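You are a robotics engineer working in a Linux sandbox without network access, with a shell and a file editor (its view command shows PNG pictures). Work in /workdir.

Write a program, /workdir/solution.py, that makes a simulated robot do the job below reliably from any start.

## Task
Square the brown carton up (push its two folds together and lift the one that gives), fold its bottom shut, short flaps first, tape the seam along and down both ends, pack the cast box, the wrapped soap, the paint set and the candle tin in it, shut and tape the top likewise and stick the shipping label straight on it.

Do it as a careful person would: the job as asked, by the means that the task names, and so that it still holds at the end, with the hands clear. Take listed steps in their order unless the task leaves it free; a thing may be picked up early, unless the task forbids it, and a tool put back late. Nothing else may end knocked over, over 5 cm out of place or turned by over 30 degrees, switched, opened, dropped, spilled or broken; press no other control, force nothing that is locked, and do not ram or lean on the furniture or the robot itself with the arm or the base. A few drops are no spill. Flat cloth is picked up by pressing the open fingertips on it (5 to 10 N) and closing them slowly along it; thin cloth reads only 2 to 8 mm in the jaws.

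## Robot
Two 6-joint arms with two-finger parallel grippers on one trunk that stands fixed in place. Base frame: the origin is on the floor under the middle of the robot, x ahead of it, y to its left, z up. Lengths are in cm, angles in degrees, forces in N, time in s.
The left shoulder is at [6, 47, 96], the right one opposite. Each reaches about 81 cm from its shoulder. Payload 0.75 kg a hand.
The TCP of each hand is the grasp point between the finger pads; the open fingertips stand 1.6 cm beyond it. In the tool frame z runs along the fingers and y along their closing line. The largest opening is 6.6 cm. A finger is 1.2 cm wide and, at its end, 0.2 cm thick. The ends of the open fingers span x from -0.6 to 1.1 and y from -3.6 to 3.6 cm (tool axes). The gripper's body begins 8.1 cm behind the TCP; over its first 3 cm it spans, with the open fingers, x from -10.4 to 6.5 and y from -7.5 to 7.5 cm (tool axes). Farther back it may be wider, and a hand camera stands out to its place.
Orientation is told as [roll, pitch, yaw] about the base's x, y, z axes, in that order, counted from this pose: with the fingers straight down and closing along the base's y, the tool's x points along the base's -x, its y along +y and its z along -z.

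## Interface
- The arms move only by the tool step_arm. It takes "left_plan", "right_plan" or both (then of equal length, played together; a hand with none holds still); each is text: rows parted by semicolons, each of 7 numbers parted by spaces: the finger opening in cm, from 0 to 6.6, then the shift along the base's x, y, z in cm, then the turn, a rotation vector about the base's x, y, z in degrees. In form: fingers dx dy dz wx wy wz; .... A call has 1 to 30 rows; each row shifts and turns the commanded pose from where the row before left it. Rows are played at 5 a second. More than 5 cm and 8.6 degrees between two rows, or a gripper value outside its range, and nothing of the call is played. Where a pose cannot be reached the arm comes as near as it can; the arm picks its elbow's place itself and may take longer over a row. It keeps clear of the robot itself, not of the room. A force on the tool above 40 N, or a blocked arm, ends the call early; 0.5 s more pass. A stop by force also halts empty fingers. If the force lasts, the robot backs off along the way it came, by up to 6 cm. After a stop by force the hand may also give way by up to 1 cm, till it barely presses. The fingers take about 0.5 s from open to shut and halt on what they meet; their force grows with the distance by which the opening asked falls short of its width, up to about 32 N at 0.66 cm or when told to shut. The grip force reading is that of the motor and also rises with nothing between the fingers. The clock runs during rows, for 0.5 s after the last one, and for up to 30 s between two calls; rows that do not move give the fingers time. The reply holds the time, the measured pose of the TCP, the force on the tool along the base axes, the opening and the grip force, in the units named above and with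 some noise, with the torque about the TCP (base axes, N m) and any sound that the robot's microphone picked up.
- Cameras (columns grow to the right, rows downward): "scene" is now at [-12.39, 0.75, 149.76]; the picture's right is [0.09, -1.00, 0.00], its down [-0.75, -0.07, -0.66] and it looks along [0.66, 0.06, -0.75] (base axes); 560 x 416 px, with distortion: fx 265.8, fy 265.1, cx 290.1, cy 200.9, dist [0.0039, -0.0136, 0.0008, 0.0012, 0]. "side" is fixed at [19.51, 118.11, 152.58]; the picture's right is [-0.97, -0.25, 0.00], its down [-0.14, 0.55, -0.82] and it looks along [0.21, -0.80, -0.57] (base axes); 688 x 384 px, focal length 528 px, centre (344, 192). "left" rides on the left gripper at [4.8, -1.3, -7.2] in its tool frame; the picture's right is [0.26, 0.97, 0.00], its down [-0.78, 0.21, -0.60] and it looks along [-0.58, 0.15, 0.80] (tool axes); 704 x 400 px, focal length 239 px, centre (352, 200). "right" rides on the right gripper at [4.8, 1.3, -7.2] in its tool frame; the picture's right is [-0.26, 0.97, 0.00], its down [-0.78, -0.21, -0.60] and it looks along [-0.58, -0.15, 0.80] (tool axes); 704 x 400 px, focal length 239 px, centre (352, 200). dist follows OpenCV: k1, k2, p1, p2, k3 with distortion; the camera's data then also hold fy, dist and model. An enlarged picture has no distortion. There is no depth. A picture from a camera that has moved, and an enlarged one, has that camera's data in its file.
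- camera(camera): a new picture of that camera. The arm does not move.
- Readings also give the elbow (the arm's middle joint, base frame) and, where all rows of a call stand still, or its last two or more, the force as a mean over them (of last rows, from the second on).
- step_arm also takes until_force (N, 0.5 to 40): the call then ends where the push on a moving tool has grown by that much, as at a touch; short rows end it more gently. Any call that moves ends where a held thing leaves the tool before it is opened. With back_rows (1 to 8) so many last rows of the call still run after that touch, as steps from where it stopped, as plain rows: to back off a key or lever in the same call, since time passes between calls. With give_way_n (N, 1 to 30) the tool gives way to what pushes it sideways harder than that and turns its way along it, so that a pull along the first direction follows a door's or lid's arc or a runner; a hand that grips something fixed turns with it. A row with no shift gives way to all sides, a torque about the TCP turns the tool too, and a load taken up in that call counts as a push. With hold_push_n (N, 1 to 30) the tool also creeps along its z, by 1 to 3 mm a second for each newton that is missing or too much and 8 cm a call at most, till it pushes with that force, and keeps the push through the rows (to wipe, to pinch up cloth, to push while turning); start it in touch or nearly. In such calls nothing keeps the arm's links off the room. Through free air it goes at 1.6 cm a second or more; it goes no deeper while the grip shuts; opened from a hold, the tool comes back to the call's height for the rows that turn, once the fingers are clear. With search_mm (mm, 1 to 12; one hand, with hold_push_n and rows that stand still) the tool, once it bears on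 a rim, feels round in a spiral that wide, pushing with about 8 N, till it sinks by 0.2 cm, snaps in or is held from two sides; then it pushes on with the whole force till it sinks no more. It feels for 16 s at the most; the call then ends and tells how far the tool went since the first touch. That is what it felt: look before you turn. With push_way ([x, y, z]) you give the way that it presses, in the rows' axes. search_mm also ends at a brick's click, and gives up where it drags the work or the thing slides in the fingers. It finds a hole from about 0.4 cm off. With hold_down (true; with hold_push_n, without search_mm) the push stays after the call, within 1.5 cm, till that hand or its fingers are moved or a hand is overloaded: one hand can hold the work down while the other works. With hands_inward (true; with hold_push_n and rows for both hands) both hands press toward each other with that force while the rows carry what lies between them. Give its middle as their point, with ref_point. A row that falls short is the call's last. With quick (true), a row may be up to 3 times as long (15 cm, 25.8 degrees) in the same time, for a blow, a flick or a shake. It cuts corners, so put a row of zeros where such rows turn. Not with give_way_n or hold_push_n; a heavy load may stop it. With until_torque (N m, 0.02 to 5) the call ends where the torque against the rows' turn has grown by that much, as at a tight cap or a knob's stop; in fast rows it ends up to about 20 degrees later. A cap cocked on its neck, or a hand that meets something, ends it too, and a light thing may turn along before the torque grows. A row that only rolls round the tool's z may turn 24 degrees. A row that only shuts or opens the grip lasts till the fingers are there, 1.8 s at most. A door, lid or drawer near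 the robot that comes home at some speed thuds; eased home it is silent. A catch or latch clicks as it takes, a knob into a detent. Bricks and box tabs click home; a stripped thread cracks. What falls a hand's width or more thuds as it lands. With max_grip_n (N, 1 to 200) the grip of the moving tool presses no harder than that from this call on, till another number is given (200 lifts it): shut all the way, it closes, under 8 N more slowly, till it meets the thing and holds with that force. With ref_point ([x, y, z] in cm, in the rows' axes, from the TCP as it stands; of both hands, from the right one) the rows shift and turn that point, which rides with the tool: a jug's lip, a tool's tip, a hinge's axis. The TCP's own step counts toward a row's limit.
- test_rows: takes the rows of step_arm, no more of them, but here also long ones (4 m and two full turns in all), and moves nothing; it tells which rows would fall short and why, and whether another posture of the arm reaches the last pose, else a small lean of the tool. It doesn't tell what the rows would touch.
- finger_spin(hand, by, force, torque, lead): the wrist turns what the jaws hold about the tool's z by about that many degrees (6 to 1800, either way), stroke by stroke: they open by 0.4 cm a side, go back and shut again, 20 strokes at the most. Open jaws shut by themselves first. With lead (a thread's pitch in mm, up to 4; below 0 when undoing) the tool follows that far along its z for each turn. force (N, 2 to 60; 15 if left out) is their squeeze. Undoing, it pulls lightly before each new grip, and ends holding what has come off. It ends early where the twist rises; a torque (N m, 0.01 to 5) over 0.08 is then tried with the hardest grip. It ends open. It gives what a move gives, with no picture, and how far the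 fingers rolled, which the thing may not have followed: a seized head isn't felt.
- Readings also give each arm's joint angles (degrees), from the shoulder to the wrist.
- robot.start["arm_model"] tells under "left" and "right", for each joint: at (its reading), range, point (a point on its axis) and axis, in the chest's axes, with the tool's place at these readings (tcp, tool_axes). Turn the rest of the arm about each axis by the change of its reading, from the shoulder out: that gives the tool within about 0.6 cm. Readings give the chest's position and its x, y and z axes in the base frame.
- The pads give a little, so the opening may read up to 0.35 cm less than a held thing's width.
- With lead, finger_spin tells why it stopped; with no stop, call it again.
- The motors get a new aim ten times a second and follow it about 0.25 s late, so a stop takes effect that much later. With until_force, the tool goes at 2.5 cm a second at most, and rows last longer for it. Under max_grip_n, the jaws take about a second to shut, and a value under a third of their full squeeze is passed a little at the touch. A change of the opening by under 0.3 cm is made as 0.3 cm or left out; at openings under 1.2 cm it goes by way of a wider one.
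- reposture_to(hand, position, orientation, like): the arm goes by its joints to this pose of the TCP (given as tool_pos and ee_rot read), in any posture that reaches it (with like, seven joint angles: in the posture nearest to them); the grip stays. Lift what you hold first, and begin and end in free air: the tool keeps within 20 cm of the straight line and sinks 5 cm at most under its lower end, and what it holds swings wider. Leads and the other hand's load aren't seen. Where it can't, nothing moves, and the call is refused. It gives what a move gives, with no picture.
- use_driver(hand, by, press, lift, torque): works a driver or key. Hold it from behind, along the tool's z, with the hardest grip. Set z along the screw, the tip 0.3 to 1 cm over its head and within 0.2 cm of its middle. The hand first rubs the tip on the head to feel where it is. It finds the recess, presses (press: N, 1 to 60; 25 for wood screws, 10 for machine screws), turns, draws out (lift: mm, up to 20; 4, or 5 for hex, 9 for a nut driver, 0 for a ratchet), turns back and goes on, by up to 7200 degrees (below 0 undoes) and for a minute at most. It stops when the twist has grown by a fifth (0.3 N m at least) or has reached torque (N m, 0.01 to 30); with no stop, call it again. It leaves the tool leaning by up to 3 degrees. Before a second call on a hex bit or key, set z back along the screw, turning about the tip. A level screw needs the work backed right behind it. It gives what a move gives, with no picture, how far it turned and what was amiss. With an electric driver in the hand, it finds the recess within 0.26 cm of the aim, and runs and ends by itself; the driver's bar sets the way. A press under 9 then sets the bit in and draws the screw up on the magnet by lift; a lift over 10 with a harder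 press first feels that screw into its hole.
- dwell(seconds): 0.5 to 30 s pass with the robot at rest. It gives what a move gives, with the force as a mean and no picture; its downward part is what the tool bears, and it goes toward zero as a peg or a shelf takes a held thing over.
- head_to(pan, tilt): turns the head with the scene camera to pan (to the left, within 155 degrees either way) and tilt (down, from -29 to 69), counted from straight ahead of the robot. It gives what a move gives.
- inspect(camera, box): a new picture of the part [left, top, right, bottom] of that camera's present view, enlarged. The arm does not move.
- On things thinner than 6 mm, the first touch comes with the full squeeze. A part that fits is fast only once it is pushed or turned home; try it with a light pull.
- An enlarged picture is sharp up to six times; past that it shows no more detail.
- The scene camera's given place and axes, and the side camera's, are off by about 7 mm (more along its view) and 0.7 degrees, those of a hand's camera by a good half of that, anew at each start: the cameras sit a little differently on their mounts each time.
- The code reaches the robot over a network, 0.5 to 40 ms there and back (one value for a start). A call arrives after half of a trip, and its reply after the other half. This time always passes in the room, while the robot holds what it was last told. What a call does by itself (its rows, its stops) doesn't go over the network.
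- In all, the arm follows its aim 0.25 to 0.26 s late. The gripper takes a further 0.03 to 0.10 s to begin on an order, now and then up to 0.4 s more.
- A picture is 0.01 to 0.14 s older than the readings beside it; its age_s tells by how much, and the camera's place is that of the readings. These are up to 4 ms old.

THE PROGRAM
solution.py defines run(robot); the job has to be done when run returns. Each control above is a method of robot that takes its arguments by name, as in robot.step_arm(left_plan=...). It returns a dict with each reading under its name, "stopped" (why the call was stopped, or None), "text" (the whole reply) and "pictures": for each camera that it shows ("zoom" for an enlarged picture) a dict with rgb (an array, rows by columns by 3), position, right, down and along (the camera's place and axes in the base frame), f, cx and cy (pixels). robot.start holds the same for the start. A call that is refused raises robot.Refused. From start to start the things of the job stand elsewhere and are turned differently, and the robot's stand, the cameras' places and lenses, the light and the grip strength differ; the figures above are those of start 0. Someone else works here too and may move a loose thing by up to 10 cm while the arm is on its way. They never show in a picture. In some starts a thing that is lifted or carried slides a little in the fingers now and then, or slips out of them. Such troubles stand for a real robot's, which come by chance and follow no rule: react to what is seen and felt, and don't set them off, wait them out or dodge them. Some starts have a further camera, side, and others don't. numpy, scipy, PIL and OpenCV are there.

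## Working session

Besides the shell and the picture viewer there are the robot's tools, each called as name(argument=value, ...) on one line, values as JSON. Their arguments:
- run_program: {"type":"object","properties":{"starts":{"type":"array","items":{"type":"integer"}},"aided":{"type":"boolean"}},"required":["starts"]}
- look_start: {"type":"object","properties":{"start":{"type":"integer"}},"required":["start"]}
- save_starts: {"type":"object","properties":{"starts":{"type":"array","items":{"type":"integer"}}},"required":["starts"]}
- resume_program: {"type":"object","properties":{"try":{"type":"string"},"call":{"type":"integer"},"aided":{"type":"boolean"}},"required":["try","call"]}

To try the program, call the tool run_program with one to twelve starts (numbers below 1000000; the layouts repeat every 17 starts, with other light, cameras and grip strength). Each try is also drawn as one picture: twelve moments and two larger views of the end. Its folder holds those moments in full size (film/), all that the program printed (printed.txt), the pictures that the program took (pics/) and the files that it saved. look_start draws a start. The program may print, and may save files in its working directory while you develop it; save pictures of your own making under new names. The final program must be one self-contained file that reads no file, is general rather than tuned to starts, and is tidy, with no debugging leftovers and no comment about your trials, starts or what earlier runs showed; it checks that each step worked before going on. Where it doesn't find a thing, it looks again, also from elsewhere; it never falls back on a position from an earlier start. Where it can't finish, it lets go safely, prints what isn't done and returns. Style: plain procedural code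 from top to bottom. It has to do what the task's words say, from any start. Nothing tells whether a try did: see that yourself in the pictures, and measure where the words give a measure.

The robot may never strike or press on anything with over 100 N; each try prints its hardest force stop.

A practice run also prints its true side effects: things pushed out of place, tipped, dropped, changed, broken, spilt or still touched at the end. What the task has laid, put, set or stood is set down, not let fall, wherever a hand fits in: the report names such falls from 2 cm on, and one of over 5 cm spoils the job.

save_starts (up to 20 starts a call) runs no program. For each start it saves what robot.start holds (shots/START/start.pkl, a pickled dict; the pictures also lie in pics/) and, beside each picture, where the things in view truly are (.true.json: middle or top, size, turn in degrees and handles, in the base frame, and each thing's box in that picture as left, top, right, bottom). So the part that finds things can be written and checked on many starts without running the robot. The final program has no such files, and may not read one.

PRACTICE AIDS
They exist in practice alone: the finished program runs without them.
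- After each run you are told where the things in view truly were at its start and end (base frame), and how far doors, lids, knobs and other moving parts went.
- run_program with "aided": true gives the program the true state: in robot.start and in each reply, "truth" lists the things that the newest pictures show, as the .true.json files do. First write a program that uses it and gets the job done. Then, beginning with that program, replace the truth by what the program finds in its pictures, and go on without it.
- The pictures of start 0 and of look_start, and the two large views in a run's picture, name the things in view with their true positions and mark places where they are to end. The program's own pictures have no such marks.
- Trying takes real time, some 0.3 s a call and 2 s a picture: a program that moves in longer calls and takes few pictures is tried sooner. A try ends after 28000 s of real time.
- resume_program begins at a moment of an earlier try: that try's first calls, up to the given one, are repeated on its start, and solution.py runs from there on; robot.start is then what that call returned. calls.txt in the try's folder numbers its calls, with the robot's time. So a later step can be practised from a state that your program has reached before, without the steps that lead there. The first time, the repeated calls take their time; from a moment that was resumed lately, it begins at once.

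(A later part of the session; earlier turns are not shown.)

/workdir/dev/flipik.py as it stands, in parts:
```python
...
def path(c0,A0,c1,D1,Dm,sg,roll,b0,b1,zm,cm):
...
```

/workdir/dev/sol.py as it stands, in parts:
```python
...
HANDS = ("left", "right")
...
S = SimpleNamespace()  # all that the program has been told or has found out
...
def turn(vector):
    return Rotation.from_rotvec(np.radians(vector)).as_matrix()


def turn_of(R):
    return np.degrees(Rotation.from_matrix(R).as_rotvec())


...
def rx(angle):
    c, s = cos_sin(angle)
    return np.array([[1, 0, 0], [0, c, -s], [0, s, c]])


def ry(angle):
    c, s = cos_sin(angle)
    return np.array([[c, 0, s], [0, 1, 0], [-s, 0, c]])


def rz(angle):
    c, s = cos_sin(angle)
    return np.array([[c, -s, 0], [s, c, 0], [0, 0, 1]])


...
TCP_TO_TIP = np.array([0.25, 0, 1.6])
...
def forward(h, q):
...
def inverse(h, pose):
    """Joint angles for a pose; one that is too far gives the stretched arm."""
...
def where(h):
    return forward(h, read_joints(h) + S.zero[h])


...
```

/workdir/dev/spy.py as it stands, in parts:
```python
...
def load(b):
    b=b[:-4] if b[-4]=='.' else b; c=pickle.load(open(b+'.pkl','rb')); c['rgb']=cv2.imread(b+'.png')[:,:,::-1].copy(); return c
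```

```bash
cd /workdir && for s in 350 408 410 412 413 415 417 419 422 424; do echo "$s: $(awk '/== 7 /{f=1} f' runs/095_start$s/log.txt | grep -E ' (creased|130) ' | head -2 | grep -oE '[lr]tf=[0-9]+|\) -?[0-9]+ 90' | tr '\n' ' ')"; grep -E "cand \[" runs/095_start$s/log.txt | cut -c1-200; done
```

```text
350: ltf=128 rtf=140 ) 161 90 ltf=166 rtf=143 ) 160 90 
315 cast [-2.9   1.75 76.2 ] 7 wrap [ 4.2   2.45 76.  ] 0 cand [ 2.6  -4.35 76.5 ] 6 pain [-1.8   1.05 79.5 ] 5
408: ltf=130 rtf=136 ) 158 90 ltf=169 rtf=142 ) 157 90 
282 pain [-1.4   1.15 79.2 ] 6 cast [-2.3   2.05 76.1 ] 6 wrap [ 4.6   2.95 76.  ] 0 cand [ 2.9  -4.25 76.5 ] 6
410: ltf=133 rtf=127 ) 163 90 ltf=169 rtf=142 ) 163 90 
269 pain [-1.23  1.37 79.1 ] 6 cast [-2.79  2.21 76.2 ] 6 wrap [ 4.39  2.32 76.  ] 0 cand [ 2.83 -4.5  76.5 ] 6
412: ltf=130 rtf=138 ) 162 90 ltf=138 rtf=172 ) 162 90 
283 wrap [ 3.86  2.74 76.  ] 0 cand [ 2.35 -4.4  76.5 ] 6 cast [-3.52  2.16 76.2 ] 5 pain [-1.71  1.06 79.5 ] 6
413: ltf=130 rtf=127 ) 163 90 ltf=167 rtf=142 ) 162 90 
263 cand [ 2.79 -4.2  76.5 ] 7 pain [-1.59  1.54 79.1 ] 6 cast [-2.85  1.89 76.2 ] 6 wrap [ 4.48  2.91 76.  ] 0
415: ltf=127 rtf=134 ) 165 90 ltf=169 rtf=143 ) 166 90 
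271 wrap [ 3.85  2.83 76.  ] 0 cand [ 2.22 -4.5  76.5 ] 7 pain [-1.87  1.19 79.1 ] 7 cast [-3.23  2.06 76.2 ] 7
417: ltf=136 rtf=131 ) 163 90 ltf=168 rtf=142 ) 162 90 
275 pain [-1.88  1.45 79.2 ] 6 wrap [ 4.11  3.13 76.  ] 0 cand [ 2.71 -4.65 76.5 ] 7 cast [-2.87  1.59 76.2 ] 6
419: ltf=129 rtf=132 ) 163 90 ltf=171 rtf=142 ) 162 90 
282 pain [-1.18  1.56 79.1 ] 7 cand [ 2.73 -4.49 76.5 ] 7 cast [-3.03  2.02 76.2 ] 7 wrap [ 4.36  2.32 76.  ] 0
422: ltf=131 rtf=129 ) 165 90 ltf=169 rtf=142 ) 164 90 
262 wrap [ 4.34  2.22 76.  ] 0 cand [ 2.48 -4.75 76.5 ] 6 cast [-2.55  1.32 76.1 ] 6 pain [-1.59  1.03 79.5 ] 6
424: ltf=130 rtf=133 ) 163 90 ltf=167 rtf=142 ) 162 90 
264 cast [-3.03  1.99 76.2 ] 7 wrap [ 4.39  2.61 76.  ] 0 cand [ 2.61 -4.59 76.5 ] 6 pain [-1.64  1.24 79.1 ] 7
```

```bash
cd /workdir && cat dev/hs.py; python3 dev/hs.py 095_start409 100 106 l | cut -c1-200; for s in 350 408 410 412 413 415 417 419 422 424; do n=$(grep -E " long l" runs/095_start$s/log.txt | head -1 | awk '{print $1}'); echo "-- $s"; python3 dev/hs.py 095_start$s $((n-4)) $n l | cut -c1-130; done
```

```text
"""hs RUN FROM TO [hands]: tracking of each call"""
import sys,glob,pickle; sys.path.insert(0,'/workdir/dev')
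from sol import *; from spy import f1
d=glob.glob('/workdir/runs/'+sys.argv[1]+'*')[0]; H=pickle.load(open(d+'/hist.pkl','rb')); ck=pickle.load(open(sorted(glob.glob(d+'/ck/*'))[-1],'rb')); vars(S).update(ck['S'])
for e in H:
    if int(sys.argv[2])<=e['n']<=int(sys.argv[3]) and e['name'] in('step_arm','dwell'):
        S.reply=e['r']; hs=[h for h in HANDS if h+'_plan' in e['kw'] and h[0] in (sys.argv[4:] or ['lr'])[0]]
        print(e['n'],e['who'][:14],*['%s%s e%s r%s F%s q%s'%(h[0],f1(where(h)[0]),f1(where(h)[0]-e['goal'][h][0]),f1(turn_of(where(h)[1]@e['goal'][h][1].T),0),f1(S.reply[h+'_force'],0),f1(S.reply[h+'_joint angles'],0)) for h in hs],e.get('fl',''))
100 crease_short_f l(27.3,-4.2,101.8) e(0.4,-0.1,-0.2) r(0,0,-0) F(-6,10,-4) q(63,38,0,38,14,94,-50) lbf=98 rbf=99 lw=90 rw=90 | (32.5,-14.4,86.4) -26 90
101 travel<come_to lbf=98 rbf=99 lw=90 rw=90 | (32.5,-14.4,86.4) -26 90
102 travel<come_to l(41.2,5.5,95.2) e(-0.8,0.2,-2.0) r(2,3,0) F(9,-5,-0) q(33,34,0,68,49,77,-91) lbf=98 rbf=99 lw=90 rw=90 | (32.5,-14.4,86.4) -26 90
103 travel<come_to lbf=98 rbf=99 lw=90 rw=90 | (32.5,-14.4,86.4) -26 90
105 fold_long_flap l(41.3,2.8,97.7) e(0.4,-0.3,1.5) r(-1,-1,-0) F(-4,3,-2) q(36,34,0,64,49,75,-90) lbf=98 rbf=99 lw=90 rw=90 | (32.5,-14.4,86.4) -26 90
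106 fold_long_flap l(37.1,-5.2,92.4) e(0.3,0.2,2.1) r(-1,-2,-0) F(1,-1,2) q(46,41,0,62,49,64,-87) lbf=97 rbf=98 lw=90 rw=90 | (35.5,-8.2,86.4) -26 90
-- 350
137 travel<come_to l(40.6,7.1,97.6) e(-0.1,0.7,0.4) r(1,1,1) F(1,0,2) q(32,27,0,77,46,74,-88) lbf=98 rbf=97 lw=89 rw=89 | (33.0,-1
138 travel<come_to lbf=98 rbf=97 lw=89 rw=89 | (33.0,-12.8,86.4) -22 90
140 fold_long_flap l(39.6,3.9,96.3) e(-0.2,-0.2,0.1) r(-0,-0,-0) F(-6,6,-1) q(36,29,0,76,47,70,-88) lbf=98 rbf=97 lw=89 rw=89 | (3
141 fold_long_flap l(36.2,-5.2,91.8) e(-0.0,-0.6,1.6) r(-2,0,1) F(3,-2,12) q(46,38,0,70,49,60,-84) fbf=91 kbf=91 lbf=98 rbf=97 lw=
-- 408
93 crease_short_f l(33.8,-0.8,100.2) e(0.0,-0.2,-1.8) r(0,-0,-0) F(-7,10,-4) q(56,40,0,38,10,95,-66) lbf=99 rbf=99 lw=89 rw=89 | (
94 travel<come_to l(49.8,7.1,96.6) e(0.1,-0.1,-0.6) r(-0,1,0) F(-6,4,0) q(29,61,0,16,43,100,-84) lbf=99 rbf=99 lw=89 rw=89 | (38.8
96 fold_long_flap l(48.2,5.2,95.0) e(-0.2,0.0,-1.2) r(1,2,-0) F(11,-7,0) q(31,59,0,24,42,96,-86) lbf=99 rbf=99 lw=89 rw=89 | (38.8
97 fold_long_flap l(43.0,-3.2,91.7) e(-0.4,-0.3,1.5) r(-1,0,0) F(2,-2,12) q(41,56,0,35,43,81,-87) fbf=90 kbf=91 lbf=99 rbf=99 lw=8
-- 410
102 travel<come_to l(38.4,8.7,97.5) e(0.0,0.3,0.2) r(0,1,0) F(1,-2,3) q(34,21,0,87,47,68,-94) lbf=98 rbf=98 lw=90 rw=90 | (30.8,-1
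103 travel<come_to lbf=98 rbf=98 lw=90 rw=90 | (30.8,-11.5,86.4) -21 90
105 fold_long_flap l(37.4,6.0,96.4) e(-0.1,-0.1,0.2) r(-0,-0,-0) F(-6,5,-0) q(37,22,0,87,48,64,-94) lbf=98 rbf=98 lw=90 rw=90 | (3
106 fold_long_flap l(34.4,-3.1,91.9) e(0.1,-0.3,1.6) r(-2,-0,1) F(2,-2,12) q(48,32,0,81,51,53,-90) fbf=91 kbf=91 lbf=98 rbf=98 lw=
-- 412
102 travel<come_to l(38.9,8.4,97.0) e(-0.4,0.4,-0.2) r(-0,1,-0) F(0,-1,3) q(31,23,0,84,52,72,-93) lbf=99 rbf=98 lw=91 rw=91 | (31.
103 travel<come_to lbf=99 rbf=98 lw=91 rw=91 | (31.3,-11.5,86.4) -22 90
105 fold_long_flap l(38.2,5.6,96.7) e(-0.1,-0.2,0.5) r(-0,-0,-0) F(-7,5,-1) q(34,25,0,81,52,70,-90) lbf=99 rbf=98 lw=91 rw=91 | (3
106 fold_long_flap l(34.9,-3.4,91.9) e(0.2,-0.4,1.7) r(-1,-0,1) F(1,-2,12) q(45,34,0,76,54,59,-86) fbf=91 kbf=91 lbf=99 rbf=98 lw=
-- 413
94 travel<come_to l(38.5,8.5,97.6) e(-0.5,0.2,0.4) r(-0,1,0) F(1,-0,3) q(33,22,0,85,48,72,-93) lbf=97 rbf=98 lw=91 rw=91 | (30.6,-
95 travel<come_to lbf=97 rbf=98 lw=91 rw=91 | (30.6,-11.7,86.4) -22 90
97 fold_long_flap l(38.1,5.9,96.3) e(0.1,-0.1,0.1) r(-0,-0,-0) F(-6,5,-1) q(36,24,0,84,48,68,-93) lbf=97 rbf=98 lw=91 rw=91 | (30.
98 fold_long_flap l(34.9,-3.1,91.7) e(0.3,-0.2,1.4) r(-1,-0,1) F(2,-2,12) q(46,33,0,78,51,58,-89) fbf=91 kbf=91 lbf=98 rbf=98 lw=9
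-- 415
102 travel<come_to l(39.3,8.8,98.1) e(-0.3,0.2,0.9) r(-0,1,0) F(1,-0,2) q(32,23,0,83,47,72,-91) lbf=98 rbf=98 lw=92 rw=92 | (31.5,
103 travel<come_to lbf=98 rbf=98 lw=92 rw=92 | (31.5,-11.4,86.4) -23 90
105 fold_long_flap l(38.7,6.1,96.3) e(0.1,-0.1,0.1) r(-0,-1,-0) F(-5,5,0) q(36,25,0,82,48,68,-91) lbf=98 rbf=98 lw=92 rw=92 | (31.
106 fold_long_flap l(35.2,-2.8,91.8) e(0.1,-0.3,1.5) r(-1,-0,1) F(1,-1,13) q(46,34,0,77,51,57,-87) fbf=91 kbf=91 lbf=98 rbf=98 lw=
-- 417
94 travel<come_to l(40.5,7.6,97.4) e(-0.3,0.4,0.2) r(0,1,0) F(0,-0,2) q(33,26,0,78,46,72,-90) lbf=97 rbf=98 lw=91 rw=91 | (33.1,-1
95 travel<come_to lbf=97 rbf=98 lw=91 rw=91 | (33.1,-12.6,86.4) -23 90
97 fold_long_flap l(39.9,4.8,96.4) e(0.0,-0.0,0.1) r(-0,-0,-0) F(-5,5,-1) q(36,28,0,77,46,69,-90) lbf=97 rbf=98 lw=91 rw=91 | (33.
98 fold_long_flap l(36.5,-4.2,91.7) e(0.1,-0.2,1.4) r(-1,-0,1) F(0,-1,11) q(46,37,0,71,48,58,-85) fbf=91 kbf=91 lbf=97 rbf=98 lw=9
-- 419
107 travel<come_to l(39.0,8.6,97.3) e(-0.3,0.2,0.0) r(-0,1,0) F(1,-1,3) q(33,22,0,85,45,71,-94) lbf=99 rbf=99 lw=91 rw=91 | (30.8,
108 travel<come_to lbf=99 rbf=99 lw=91 rw=91 | (30.8,-11.2,86.4) -23 90
110 fold_long_flap l(38.3,6.1,96.4) e(0.0,-0.0,0.2) r(-0,-0,-0) F(-6,6,-1) q(37,24,0,83,45,68,-93) lbf=99 rbf=99 lw=91 rw=91 | (30
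111 fold_long_flap l(35.0,-2.8,91.7) e(0.1,-0.1,1.5) r(-1,-0,1) F(3,-1,11) q(47,33,0,78,47,58,-88) fbf=91 kbf=91 lbf=99 rbf=99 lw=
-- 422
94 travel<come_to l(39.4,7.9,97.3) e(-0.0,0.8,0.1) r(0,1,0) F(0,-1,3) q(34,24,0,81,43,72,-92) lbf=98 rbf=99 lw=90 rw=90 | (31.3,-1
95 travel<come_to lbf=98 rbf=99 lw=90 rw=90 | (31.3,-12.6,86.4) -22 90
97 fold_long_flap l(38.4,4.5,96.5) e(-0.1,-0.4,0.2) r(-0,-0,-0) F(-6,5,-0) q(38,26,0,79,44,68,-91) lbf=98 rbf=99 lw=90 rw=90 | (31
98 fold_long_flap l(35.0,-4.7,91.9) e(-0.1,-0.8,1.6) r(-2,0,1) F(2,-2,14) q(49,36,0,73,46,58,-87) fbf=91 kbf=91 lbf=98 rbf=98 lw=8
-- 424
94 travel<come_to l(40.7,7.5,97.2) e(0.0,0.5,0.0) r(0,1,1) F(0,-1,3) q(32,26,0,78,47,70,-95) lbf=99 rbf=96 lw=91 rw=91 | (33.1,-13
95 travel<come_to lbf=99 rbf=96 lw=91 rw=91 | (33.1,-13.0,86.4) -23 90
97 fold_long_flap l(39.6,4.5,96.6) e(-0.1,-0.2,0.4) r(-0,-0,-1) F(-7,6,-2) q(36,28,0,76,48,67,-95) lbf=99 rbf=96 lw=91 rw=91 | (33
98 fold_long_flap l(36.2,-4.4,91.7) e(0.0,-0.3,1.5) r(-2,-0,0) F(-0,-0,11) q(46,37,0,71,50,57,-91) fbf=91 kbf=91 lbf=98 rbf=97 lw=
```

```bash
cd /workdir; cat dev/spy.py | head -80
```

```text
"""dev harness: logs, keeps pictures and truth, checkpoints between steps"""
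import os,pickle,sys,time,traceback,shutil,numpy as np,cv2
np.set_printoptions(precision=2,suppress=True,linewidth=170)
D=type('D',(),{})(); D.n=0; D.truth={}; D.tag=''; D.hist=[]; D.fine=0
def log(*a):
    with open('log.txt','a') as f: print('%3d'%D.n,*a,file=f)
QUIET=('left_','right_','clock','chest','head','left joints','right joints','stops so far','stopped in')
class Spy:
    def __init__(s,robot,M): s.r=robot; s.M=M; s.start=robot.start; s.Refused=robot.Refused; s.note(robot.start)
    def note(s,r):
        if 'clock' in r: D.clock=r['clock']
        for t in r.get('truth',[]): D.truth[t['name']]=dict(t,t=D.clock,n=D.n)
    def __getattr__(s,name):
        def f(**kw):
            r=getattr(s.r,name)(**kw); S=s.M['S']
            if name!='test_rows': D.n+=1
            s.note(r); who='<'.join(x.name for x in traceback.extract_stack()[::-1] if x.name not in('f','ask','play','press','move','zoom','<lambda>','<listcomp>','<dictcomp>'))
            who='<'.join(who.split('<')[:2])
            D.hist.append(dict(n=D.n,name=name,who=who,kw=kw,r={k:v for k,v in r.items() if k not in('pictures','truth')},goal=dict(getattr(S,'goal',{})),fl=flaps()))
            if name=='step_arm':
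                extra=[l[:150] for l in r['text'].split('\n') if not l.startswith(QUIET)]
                if r['stopped'] or extra: log('  !',who,(r['stopped'] or '').replace('stopped in ','').replace('the force on the tool','F')[:60],extra or '')
            for k,c in r.get('pictures',{}).items():
                if name=='step_arm': continue
                os.makedirs('my',exist_ok=True); b='my/%03d_%s_%s'%(D.n,k[0],who.replace('<','-'))
                cv2.imwrite(b+'.png',c['rgb'][:,:,::-1])
                pickle.dump(dict({a:v for a,v in c.items() if a!='rgb'},truth=dict(D.truth),S={a:v for a,v in vars(S).items() if a!='robot'},n=D.n),open(b+'.pkl','wb'))
            return r
        return f
def f1(v,d=1): return '('+','.join('%.*f'%(d,x) for x in v)+')'
def flaps():
    s=[''.join(w[0] if w!='back' else 'k' for w in n.split()[2:])+'=%.0f'%t['now'] for n,t in D.truth.items() if n.startswith('brown carton ') and 'now' in t and t['n']==D.n and abs(t['now'])>3 and 'back wall' not in n]
    b=D.truth.get('brown carton')
    return ' '.join(sorted(s,key=lambda x:(x[1],x[0])))+(' | %s %.0f %.0f'%(f1(b['centre']),b['yaw'],b['tilt']) if b and b['n']==D.n else '')
def st(tag,*hs,pos=False):
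    M=D.M; S=M['S']
    log(tag,*['%s%s e%s F%s%s'%(h[0],f1(M['where'](h)[0]) if pos else '',f1(M['behind'](h)),f1(S.reply[h+'_force'],0),' w%.1f'%S.reply[h+'_width'] if S.reply[h+'_width']<6.3 else '') for h in hs or M['HANDS']],flaps())
def drive(robot,M,resume=None,until=None):
    S=M['S']; D.M=M; steps=M['STEPS']; names=[s[0] if isinstance(s[0],str) else s[0].__name__ for s in steps]; k=0; D.clock=0; os.makedirs('ck',exist_ok=True); t0=time.time()
    if resume:
        for f in os.listdir(f'/workdir/runs/{resume[0]}/ck'): 
            if int(f[:2])<=resume[1]: shutil.copy(f'/workdir/runs/{resume[0]}/ck/{f}','ck')
        k=resume[1]; ck=pickle.load(open('ck/%02d.pkl'%k,'rb')); vars(S).update(ck['S']); D.n=ck['n']; D.truth=ck['truth']; S.robot=Spy(robot,M)
    else: M['begin'](Spy(robot,M))
    try:
        for i in range(k,len(steps) if until is None else until+1):
            pickle.dump(dict(S={a:v for a,v in vars(S).items() if a!='robot'},n=D.n,truth=D.truth),open('ck/%02d.pkl'%i,'wb'))
            log('== %d %s  t=%.0f wall=%.0f'%(i,names[i],D.clock,time.time()-t0)); steps[i][1]()
        pickle.dump(dict(S={a:v for a,v in vars(S).items() if a!='robot'},n=D.n,truth=D.truth),open('ck/%02d.pkl'%(i+1),'wb')); log('== END t=%.0f wall=%.0f'%(D.clock,time.time()-t0),flaps())
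    except Exception as e:
        log('FAILED',repr(e),flaps(),'' if type(e).__name__=='Trouble' else ''.join(traceback.format_exc().splitlines(True)[-8:]))
    finally: pickle.dump(D.hist,open('hist.pkl','wb'))
def load(b):
    b=b[:-4] if b[-4]=='.' else b; c=pickle.load(open(b+'.pkl','rb')); c['rgb']=cv2.imread(b+'.png')[:,:,::-1].copy(); return c
```

```bash
cd /workdir && cat > /tmp/tau.py <<'EOF'
import sys,glob,pickle; sys.path.insert(0,'/workdir/dev')
from sol import *; from spy import f1
np.set_printoptions(precision=2,suppress=True,linewidth=200)
def pose_of(r,h):
    roll,pitch,yaw=r[h+'_ee_rot']; R=rz(yaw)@ry(pitch)@rx(roll)@ry(180); return np.array(r[h+'_tool_pos']),R
def jac(h,q):
    p0,R0=forward(h,q); t0=p0-R0@TCP_TO_TIP; J=[]
    for j in range(6):
        d=np.zeros(6); d[j]=0.01; p,R=forward(h,q+d)
        J.append(np.r_[(p-R@TCP_TO_TIP-t0)/100,np.radians(turn_of(R@R0.T))]/np.radians(0.01))
    return np.array(J)
def series(run):
    H=pickle.load(open('/workdir/runs/%s/hist.pkl'%run,'rb')); cmd={}; out=[]
    for e in H:
        if e['name'] not in('step_arm',) : 
            if 'left_tool_pos' in e['r'] and not cmd:
                cmd={h:pose_of(e['r'],h) for h in HANDS}
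            continue
        r=e['r']
        for h in HANDS:
            if h+'_plan' in e['kw'] and h in cmd:
                p,R=cmd[h]
                for row in e['kw'][h+'_plan'].split(';'):
                    v=np.array(row.split(),float); p=p+v[1:4]; R=turn(v[4:])@R
                cmd[h]=(p,R)
                pm,Rm=pose_of(r,h); q=inverse(h,(pm+Rm@TCP_TO_TIP,Rm)); qc=inverse(h,(p+R@TCP_TO_TIP,R))
                tau=jac(h,q)@np.r_[r[h+'_force'],r[h+'_torque']]
                out.append((e['n'],h,e['who'],qc-q,tau,bool(r['stopped']) or 'out of reach' in r['text']))
    return out
if __name__=='__main__':
    for n,h,who,d,tau,stop in series(sys.argv[1]):
        if int(sys.argv[2])<=n<=int(sys.argv[3]): print(n,h[0],who[:16].ljust(16),d,tau,stop)
EOF
python3 /tmp/tau.py 095_start409 2 106 | grep ' l '
```

```text
3 l travel<calibrate [-0.2   1.57 -0.59  0.41  0.36 -0.97] [-0.08 -1.05 -0.69  0.23  0.21  0.01] False
6 l travel<calibrate [-1.09 -0.31  0.82  0.8   2.87 -1.61] [-0.75  1.04 -0.86  0.28 -0.43 -0.03] False
9 l travel<calibrate [-0.69  1.87 -2.91 -2.03  1.26  0.86] [ 1.13 -0.44  1.1  -0.42  0.62  0.03] False
12 l travel<calibrate [ 0.74 -1.2   0.75  2.19 -2.07 -2.26] [-1.32  0.52 -1.44  0.36 -0.93  0.03] False
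15 l travel<calibrate [-0.14 -0.35  0.79 -0.14 -1.88 -1.01] [ 1.09  0.09  1.95 -0.36  1.83  0.  ] False
18 l travel<calibrate [-0.05 -5.04  5.5  -0.61 -4.59 -0.36] [ 0.21  1.92  0.96  0.1  -0.37  0.01] False
21 l travel<calibrate [ 1.34 -2.67  2.56 -1.04 -3.33  1.23] [-0.69 -0.31 -2.21 -0.01 -1.28 -0.05] False
24 l travel<calibrate [ 0.4  -0.02  0.86  0.23  0.25 -1.42] [-0.95  0.8  -0.88  0.38 -1.18 -0.01] False
27 l travel<park      [ 0.95 -0.99  0.68 -1.31 -1.33  0.67] [0.09 0.68 0.79 0.11 0.   0.03] False
38 l travel<park      [ 0.87 -0.99  1.48 -1.4  -1.48  0.96] [-0.    0.19 -1.05  0.1  -0.62  0.03] False
40 l travel<raise_wal [ 0.69  1.15 -1.67 -1.34 -1.25  1.32] [ 0.39  0.41  2.08 -0.22  1.26 -0.04] False
41 l raise_walls<squa [ 0.19  1.34 -1.69 -1.23 -1.27  1.2 ] [ 0.88  0.33  2.19 -0.07  1.4   0.02] False
42 l raise_walls<squa [ 0.48  1.46 -1.12 -1.34 -2.04  1.44] [ 0.78 -2.78  3.09 -0.2   2.66  0.03] False
43 l raise_walls<squa [ 0.52 -0.77 -0.28 -1.22 -1.68  1.2 ] [ 0.13  1.31  1.09 -0.07  0.36  0.04] False
44 l raise_walls<squa [ 0.54 -0.75 -0.3  -0.96 -1.85  1.19] [-0.3  -0.33  0.69 -0.12  0.36  0.02] False
45 l raise_walls<squa [ 0.55 -0.79 -0.24 -0.89 -1.99  1.14] [-0.57  0.3   1.29 -0.26  0.57  0.02] False
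46 l raise_walls<squa [ 0.58 -0.96 -0.33 -1.23 -1.57  1.57] [-1.02  0.03 -0.51 -0.26 -0.5  -0.08] False
48 l raise_walls<squa [ 0.71  0.81 -0.34  1.93 -1.45 -1.46] [-0.73 -1.09  0.19  0.07  0.28 -0.08] False
50 l back_off<square_ [ 0.29 -1.61  0.25  1.52 -1.22 -1.36] [-0.87  1.02 -1.02  0.26 -0.95 -0.  ] False
51 l travel<park      [ 1.36 -1.29  1.95 -1.65 -1.29  1.68] [ 0.11 -0.19 -1.98  0.2  -1.24 -0.04] False
53 l travel<raise_wal [ 0.75  0.67 -0.62  1.61 -1.78 -1.52] [ 0.63 -0.51  1.45 -0.36  0.85 -0.02] False
54 l raise_walls<squa [ 0.28  0.7  -1.13  0.84 -1.51 -0.52] [ 0.78 -0.46  1.2  -0.31  0.77 -0.  ] False
55 l raise_walls<squa [ 0.49  1.48 -1.38  1.09 -1.73 -0.82] [ 1.08 -3.34  1.92 -0.54  1.65  0.  ] False
56 l raise_walls<squa [ 0.53  0.01 -0.51  1.16 -1.79 -1.21] [ 0.86 -1.72 -1.76  0.47  0.42  0.02] False
57 l raise_walls<squa [ 0.51  0.05 -0.52  1.38 -1.73 -1.23] [ 0.28 -1.38 -1.25  0.37  0.32  0.06] False
58 l raise_walls<squa [ 0.55 -0.83 -0.49  0.93 -1.7  -0.68] [-0.83  0.41 -1.5   0.41 -0.6   0.02] False
59 l raise_walls<squa [ 0.72  0.6  -0.99  1.25 -1.62 -0.53] [ 0.28 -0.27  2.12 -0.59  0.76 -0.05] False
60 l fold_walls_over< [ 0.35 -2.07  0.45 -0.27 -1.64 -0.56] [-0.22  1.53  0.96 -0.41 -0.3   0.  ] False
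66 l travel<park      [ 1.39 -0.84  1.44 -1.62 -1.11  1.69] [-0.04  0.03 -1.79  0.11 -1.32  0.  ] False
68 l travel<tip_up    [-0.53  1.4  -2.65  0.52  0.36 -0.28] [-1.74  0.21  1.71  0.18  1.92 -0.02] False
69 l tip_up<stand_on_ [-0.59 -1.42 -1.84  0.6  -0.06 -0.2 ] [ 1.67  0.47 -1.95 -0.1  -2.3  -0.02] False
70 l jaws<tip_up      [-0.49 -0.82 -2.71  0.65  0.6  -0.22] [ 2.03 -0.81 -2.52 -0.56 -2.15 -0.04] False
71 l tip_up<stand_on_ [-0.07  0.62  0.15  1.06  0.11 -0.63] [-0.51 -1.01 -0.32 -0.16  0.32 -0.04] False
72 l tip_up<stand_on_ [-0.29  1.26 -1.66  0.4   0.34 -0.55] [ 0.85  1.58  3.36 -0.21  2.64 -0.02] False
73 l jaws<tip_up      [-0.26  1.25 -1.62  0.5   0.33 -0.52] [ 0.27  1.21  2.43 -0.34  1.91  0.02] False
74 l tip_up<stand_on_ [ 0.05 -1.39 -1.28  0.24  0.72 -0.04] [ 0.03  1.48  0.76 -0.08 -0.14 -0.02] False
75 l travel<park      [ 1.12 -1.17  1.47 -1.25 -1.29  0.87] [-0.01 -0.27 -1.75  0.16 -0.66  0.  ] False
77 l travel<park      [ 2.05 -1.09  1.82 -1.43 -1.98  1.99] [-0.12  0.16 -1.5   0.02 -0.88 -0.01] False
80 l travel<come_to_c [ 0.48 -1.24  2.1  -0.44 -2.83 -1.18] [ 1.06  1.05  2.54 -0.18  1.94  0.01] False
82 l shift_carton<bri [ 0.46 -3.43  2.88 -0.61 -3.53 -0.73] [-0.6   0.06 -2.21  0.2  -1.96  0.01] False
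83 l jaws<shift_carto [ 0.25 -2.91  2.3  -0.49 -3.21 -0.7 ] [ 0.04  0.01  0.6  -0.05  0.46  0.03] False
85 l shift_carton<bri [ 0.58  0.08  0.94 -1.14 -1.77  0.31] [-0.51 -0.96 -1.05  0.12 -0.36 -0.  ] False
86 l jaws<shift_carto [ 0.59 -0.01  0.9  -1.22 -1.74  0.39] [-0.34 -1.14 -0.88 -0.   -0.16 -0.01] False
87 l shift_carton<bri [ 0.23 -2.32  1.73 -1.02 -2.46  0.02] [ 0.49  1.18  1.06 -0.07  0.35 -0.01] False
88 l travel<park      [ 0.74 -1.38  1.79 -1.26 -1.    1.32] [-0.1  -0.13 -1.75  0.05 -1.21 -0.02] False
91 l travel<come_to_c [ 0.71  0.36 -0.17 -1.14 -1.67 -0.08] [ 0.19  1.04  2.84 -0.27  2.03  0.02] False
93 l crease_short_fla [ 0.43  0.08  1.28 -1.11 -2.18  0.27] [ 0.23 -1.06 -0.89  0.27 -0.13  0.02] False
94 l crease_short_fla [ 0.8  -1.79  1.08 -1.14 -1.92  1.08] [-0.38 -1.77 -4.06  0.15 -2.49 -0.14] False
95 l crease_short_fla [ 0.43  1.08 -0.71 -1.24 -1.01  0.85] [ 0.64 -0.69  1.47 -0.05  1.4  -0.05] False
96 l crease_short_fla [ 0.62 -0.1   0.28 -1.03 -1.4   0.84] [-0.04 -0.28 -0.4  -0.02 -0.17 -0.01] True
97 l crease_short_fla [ 0.57  0.93  0.57 -1.39 -1.11  1.06] [ 0.24  0.53  0.19  0.02 -0.05 -0.  ] True
99 l crease_short_fla [ 0.25  1.98 -0.31 -1.48 -0.4   1.1 ] [ 0.23  0.65  2.6  -0.21  1.81 -0.03] False
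100 l crease_short_fla [ 0.52 -0.62  4.01 -1.36 -2.35  0.43] [ 0.73  1.47  2.79 -0.04  2.37 -0.  ] False
102 l travel<come_to_c [-0.04 -1.16  1.42 -1.33 -1.83 -0.93] [-1.67  0.29 -1.9   0.16 -1.87  0.  ] False
105 l fold_long_flaps< [ 0.41 -0.67  2.13 -1.48 -2.34 -1.16] [ 0.88  0.95  1.72 -0.36  1.28  0.01] False
106 l fold_long_flaps< [ 0.35  1.1   1.41 -1.06 -1.9  -0.4 ] [-0.19 -1.17 -0.9   0.31 -0.16  0.02] False
```

```bash
cd /workdir && cat > /tmp/errs.py <<'EOF'
import sys,glob,pickle,collections; sys.path.insert(0,'/workdir/dev')
from sol import *
np.set_printoptions(precision=1,suppress=True,linewidth=200)
T=collections.defaultdict(list)
for d in sorted(glob.glob('/workdir/runs/09[15]_start*')):
    H=pickle.load(open(d+'/hist.pkl','rb')); ck=pickle.load(open(sorted(glob.glob(d+'/ck/*'))[-1],'rb')); vars(S).update(ck['S'])
    prev=None;k=0
    for e in H:
        if e['name']!='step_arm' or e['n']<30: continue
        w=e['who'].split('<')[0]
        if w in('travel','jaws','arrive','lift','back_off','stroke'): w=e['who']
        k=k+1 if w==prev else 0; prev=w
        S.reply=e['r']
        for h in HANDS:
            if h+'_plan' in e['kw']:
                T[w,k,h].append((where(h)[0]-e['goal'][h][0],d[-12:],e['n']))
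for key,v in T.items():
    if len(v)>=10 and key[1]<2 and 'park' not in key[0] and not key[0].startswith('jaws'):
        E=np.array([x[0] for x in v]); n=np.linalg.norm(E-np.median(E,axis=0),axis=1)
        print('%-34s %d %s n=%3d med%s sd%s >1:%d >1.5:%d'%(key[0][:34],key[1],key[2][0],len(v),np.median(E,axis=0),E.std(axis=0),(n>1).sum(),(n>1.5).sum()))
EOF
python3 /tmp/errs.py
```

```text
back_off<square_up                 0 r n= 82 med[ 0.1  0.  -0.1] sd[0.1 0.1 0.3] >1:1 >1.5:0
travel<raise_walls                 0 l n= 74 med[-0.5  0.5 -0.6] sd[0.1 0.2 0.3] >1:0 >1.5:0
travel<raise_walls                 0 r n= 74 med[-0.5 -0.2 -0.5] sd[0.2 0.2 0.3] >1:0 >1.5:0
raise_walls                        0 l n= 74 med[-0. -0.  0.] sd[0.1 0.1 0.2] >1:0 >1.5:0
raise_walls                        0 r n= 74 med[-0.   0.   0.1] sd[0.2 0.1 0.4] >1:2 >1.5:2
raise_walls                        1 l n= 73 med[ 0.1 -0.2  0.5] sd[0.1 0.1 0.1] >1:0 >1.5:0
raise_walls                        1 r n= 73 med[0.1 0.1 0.3] sd[0.3 0.2 0.3] >1:0 >1.5:0
square_up                          0 r n= 43 med[0.1 0.1 0.1] sd[0.2 0.1 0.1] >1:0 >1.5:0
back_off<square_up                 0 l n= 51 med[-0.1 -0.2 -0.6] sd[0.3 0.3 0.6] >1:4 >1.5:4
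fold_walls_over                    0 l n= 25 med[ 0.6 -0.4 -0.2] sd[0.1 0.2 0.2] >1:0 >1.5:0
fold_walls_over                    1 r n= 25 med[ 0.4 -0.1  0.8] sd[0.3 0.2 0.3] >1:1 >1.5:0
travel<tip_up                      0 l n= 23 med[-0.2  0.5 -0.4] sd[0.1 0.2 0.2] >1:0 >1.5:0
travel<tip_up                      0 r n= 23 med[-0.2 -0.4 -0.2] sd[0.1 0.1 0.2] >1:0 >1.5:0
tip_up                             0 l n= 69 med[ 0.1 -0.2 -0.5] sd[0.2 0.2 0.4] >1:1 >1.5:0
tip_up                             0 r n= 69 med[ 0.   0.1 -0.4] sd[0.3 0.2 0.3] >1:0 >1.5:0
tip_up                             1 l n= 23 med[ 0.1 -0.3 -0.3] sd[0.2 0.1 0.2] >1:0 >1.5:0
tip_up                             1 r n= 23 med[ 0.2  0.2 -0.4] sd[0.2 0.1 0.1] >1:0 >1.5:0
travel<come_to_carton              0 l n=202 med[ 0.   0.2 -0.6] sd[1.1 9.1 1.1] >1:26 >1.5:16
travel<come_to_carton              0 r n=291 med[-0.  -0.1 -0.6] sd[ 2.3 10.6  3.8] >1:58 >1.5:49
shift_carton                       0 l n= 99 med[-0.2  0.2 -0.2] sd[0.9 8.3 1.4] >1:25 >1.5:22
shift_carton                       0 r n=351 med[-0.  -0.1 -0.1] sd[1.5 6.9 2.1] >1:27 >1.5:26
crease_short_flaps                 0 l n= 55 med[-0.1  0.1 -0. ] sd[0.4 3.3 0.8] >1:4 >1.5:3
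crease_short_flaps                 0 r n= 55 med[-0.2 -0.3 -0.9] sd[1.8 5.9 1.8] >1:6 >1.5:4
crease_short_flaps                 1 l n= 55 med[ 0.1  0.1 -0.1] sd[0.5 4.  0.8] >1:5 >1.5:5
crease_short_flaps                 1 r n= 55 med[-0.5 -0.1  0.5] sd[1.4 7.4 1.5] >1:9 >1.5:5
travel<come_to_carton              1 l n= 90 med[-0.   0.2  0. ] sd[0.3 0.2 0.7] >1:25 >1.5:2
fold_long_flaps                    0 l n= 51 med[ 0.1 -0.   0.1] sd[0.4 0.3 0.5] >1:5 >1.5:3
fold_long_flaps                    0 r n= 51 med[ 0.   0.1 -0. ] sd[0.1 0.1 0.1] >1:0 >1.5:0
fold_long_flaps                    1 l n= 23 med[ 0.1 -0.3  1.6] sd[0.2 0.2 0.1] >1:0 >1.5:0
fold_long_flaps                    1 r n= 51 med[0.5 0.4 1.6] sd[0.2 0.1 0.3] >1:1 >1.5:1
travel<come_to                     0 r n= 60 med[-0.2  0.   0.2] sd[0.2 0.1 0.3] >1:1 >1.5:0
travel<come_to                     1 r n= 48 med[-0.2  0.2  0.3] sd[0.2 0.1 0.2] >1:0 >1.5:0
take_gun                           0 r n= 60 med[-0.3 -0.   0.1] sd[0.2 0.1 0.1] >1:0 >1.5:0
take_gun                           1 r n= 60 med[-0.1 -0.  -0.1] sd[0.1 0.1 0.2] >1:1 >1.5:0
lift<take_gun                      0 r n= 60 med[ 0.5 -0.  -0.8] sd[0.1 0.2 0.2] >1:0 >1.5:0
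travel<start_strip                 0 r n= 69 med[-0.  -0.1 -0.3] sd[0.2 0.2 0.6] >1:8 >1.5:5
travel<start_strip                 1 r n= 59 med[ 0.1  0.2 -1.5] sd[0.2 0.3 0.6] >1:9 >1.5:1
arrive<start_strip                 0 r n=138 med[-0.  -0.1 -0.2] sd[0.2 0.3 0.7] >1:31 >1.5:7
arrive<start_strip                 1 r n=105 med[-0.  -0.  -0.2] sd[0.1 0.1 0.2] >1:0 >1.5:0
stroke<start_strip                 0 r n=138 med[ 0.5 -0.3  0.7] sd[0.6 0.3 1.2] >1:132 >1.5:52
stroke<start_strip                 1 r n= 69 med[ 0.9 -0.2 -0. ] sd[0.3 0.3 0.5] >1:6 >1.5:1
stroke<along_seam                  0 r n=118 med[-0.1 -0.2  2. ] sd[0.2 0.2 0.1] >1:2 >1.5:1
lift<tape_seam                     0 l n=108 med[-0.2 -0.1 -1. ] sd[0.4 0.3 0.9] >1:45 >1.5:9
tape_seam                          0 l n= 49 med[0.1 0.  1. ] sd[0.1 0.1 0.3] >1:0 >1.5:0
stroke<along_seam                  1 r n= 59 med[-0.2 -0.1  1.9] sd[0.2 0.1 0.4] >1:2 >1.5:1
pin_carton                         0 l n= 59 med[-0.4  0.1 -0.5] sd[0.6 0.6 0.2] >1:4 >1.5:3
pin_carton                         1 l n= 59 med[-0.2 -0.5  1.6] sd[0.6 0.7 0.1] >1:4 >1.5:3
stroke<end_strip                   0 r n=123 med[-0.6 -0.   0.7] sd[0.4 0.2 0.8] >1:36 >1.5:4
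stroke<end_strip                   1 r n=123 med[-0.1  0.1 -0. ] sd[0.2 0.5 0.9] >1:61 >1.5:20
arrive<end_strip                   0 r n= 64 med[ 0.1 -0.1  0.1] sd[0.1 0.1 0.3] >1:3 >1.5:0
travel<put_back                    0 r n= 60 med[ 0.2 -0.4  0.4] sd[0.2 0.2 0.5] >1:4 >1.5:1
travel<put_back                    1 r n= 59 med[-0.4 -0.6  0.8] sd[0.2 0.3 0.4] >1:0 >1.5:0
put_back                           0 r n= 60 med[-0.7 -0.6  1.2] sd[0.1 0.3 0.4] >1:2 >1.5:0
back_off<put_back                  0 r n= 60 med[ 0.5 -0.  -0.1] sd[0.1 0.1 0.1] >1:0 >1.5:0
roll_over                          0 l n= 22 med[-0.1  0.2 -0. ] sd[0.1 0.2 0.2] >1:0 >1.5:0
roll_over                          0 r n= 22 med[-0.3 -0.1 -0. ] sd[0.1 0.1 0.1] >1:0 >1.5:0
roll_over                          1 l n= 22 med[-0.6  0.6 -0.1] sd[0.3 0.2 0.2] >1:0 >1.5:0
roll_over                          1 r n= 22 med[ 1.2 -1.9 -0.3] sd[0.1 0.1 0.1] >1:0 >1.5:0
travel<spread_left_flap            0 l n= 22 med[ 0.1  0.3 -1. ] sd[0.1 0.1 0.1] >1:0 >1.5:0
spread_left_flap                   0 l n= 22 med[0.  0.  0.4] sd[0.1 0.1 0.1] >1:0 >1.5:0
spread_left_flap                   1 l n= 22 med[ 0.4 -0.   0.4] sd[0.2 0.1 0.2] >1:0 >1.5:0
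travel<pick_up                     0 l n= 75 med[-0.5  0.3 -0.3] sd[0.2 0.2 0.2] >1:0 >1.5:0
arrive<pick_up                     0 l n= 74 med[-0.1  0.   0. ] sd[0.1 0.1 0.1] >1:0 >1.5:0
pick_up                            0 l n=109 med[-0. -0. -0.] sd[0.2 0.2 0.3] >1:3 >1.5:0
lift<pick_up                       0 l n= 40 med[ 0.1 -0.1 -0.4] sd[0.2 0.2 0.3] >1:0 >1.5:0
stow                               0 l n=132 med[-0.1  0.2 -0.5] sd[0.2 0.3 0.4] >1:3 >1.5:0
stow                               1 l n= 66 med[-0.2  0.3  0.3] sd[0.2 0.2 0.2] >1:0 >1.5:0
travel<pick_up                     0 r n= 23 med[-0.2 -0.3  0.1] sd[0.2 0.2 0.2] >1:0 >1.5:0
arrive<pick_up                     0 r n= 22 med[-0.1 -0.   0. ] sd[0.1 0.1 0.1] >1:0 >1.5:0
pick_up                            0 r n= 32 med[-0.1  0.  -0. ] sd[0.2 0.1 0.1] >1:0 >1.5:0
lift<pick_up                       0 r n= 12 med[ 0.2  0.2 -0.1] sd[0.1 0.1 0.1] >1:0 >1.5:0
stow                               0 r n= 44 med[-0.  -0.2 -0.2] sd[0.1 0.2 0.2] >1:0 >1.5:0
stow                               1 r n= 22 med[-0.1 -0.5  0. ] sd[0.2 0.1 0.2] >1:0 >1.5:0
travel<come_to                     0 l n= 23 med[ 0.1  0.3 -0.5] sd[0.1 0.2 0.5] >1:2 >1.5:2
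travel<come_to                     1 l n= 23 med[-0.1 -0.1 -0.1] sd[0.1 0.2 0.4] >1:1 >1.5:0
arrive<take_label                  0 l n= 23 med[0. 0. 0.] sd[0.6 0.1 0.6] >1:3 >1.5:3
take_label                         0 l n= 46 med[-0.  -0.  -0.1] sd[1.5 0.2 0.6] >1:4 >1.5:4
take_label                         1 l n= 23 med[ 0.1 -0.3  0. ] sd[0.2 0.3 0.3] >1:1 >1.5:0
travel<stick_label                 0 l n= 23 med[-0.   0.2 -0.6] sd[0.1 0.2 0.4] >1:0 >1.5:0
arrive<stick_label                 0 l n= 20 med[-0.1  0.2  0.2] sd[0.1 0.1 0.4] >1:1 >1.5:0
stick_label                        0 l n= 40 med[-0.1  0.   0.3] sd[0.1 0.2 0.3] >1:1 >1.5:0
stick_label                        1 r n= 40 med[-0.  -0.3 -0.3] sd[0.2 0.1 0.2] >1:0 >1.5:0
lift<stick_label                   0 r n= 40 med[ 0.  -0.3 -0.7] sd[0.3 0.2 0.3] >1:0 >1.5:0
stick_label                        0 r n= 20 med[-0.2 -0.3 -0.7] sd[0.1 0.1 0.2] >1:0 >1.5:0
lift<start_strip                   0 r n= 10 med[0.  0.2 0.6] sd[0.2 0.2 0.6] >1:0 >1.5:0
pick_up                            1 l n= 31 med[-0.1 -0.   0. ] sd[0.2 0.2 0.1] >1:0 >1.5:0
pick_up                            1 r n= 10 med[-0.1  0.  -0.1] sd[0.2 0.1 0.1] >1:0 >1.5:0
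```

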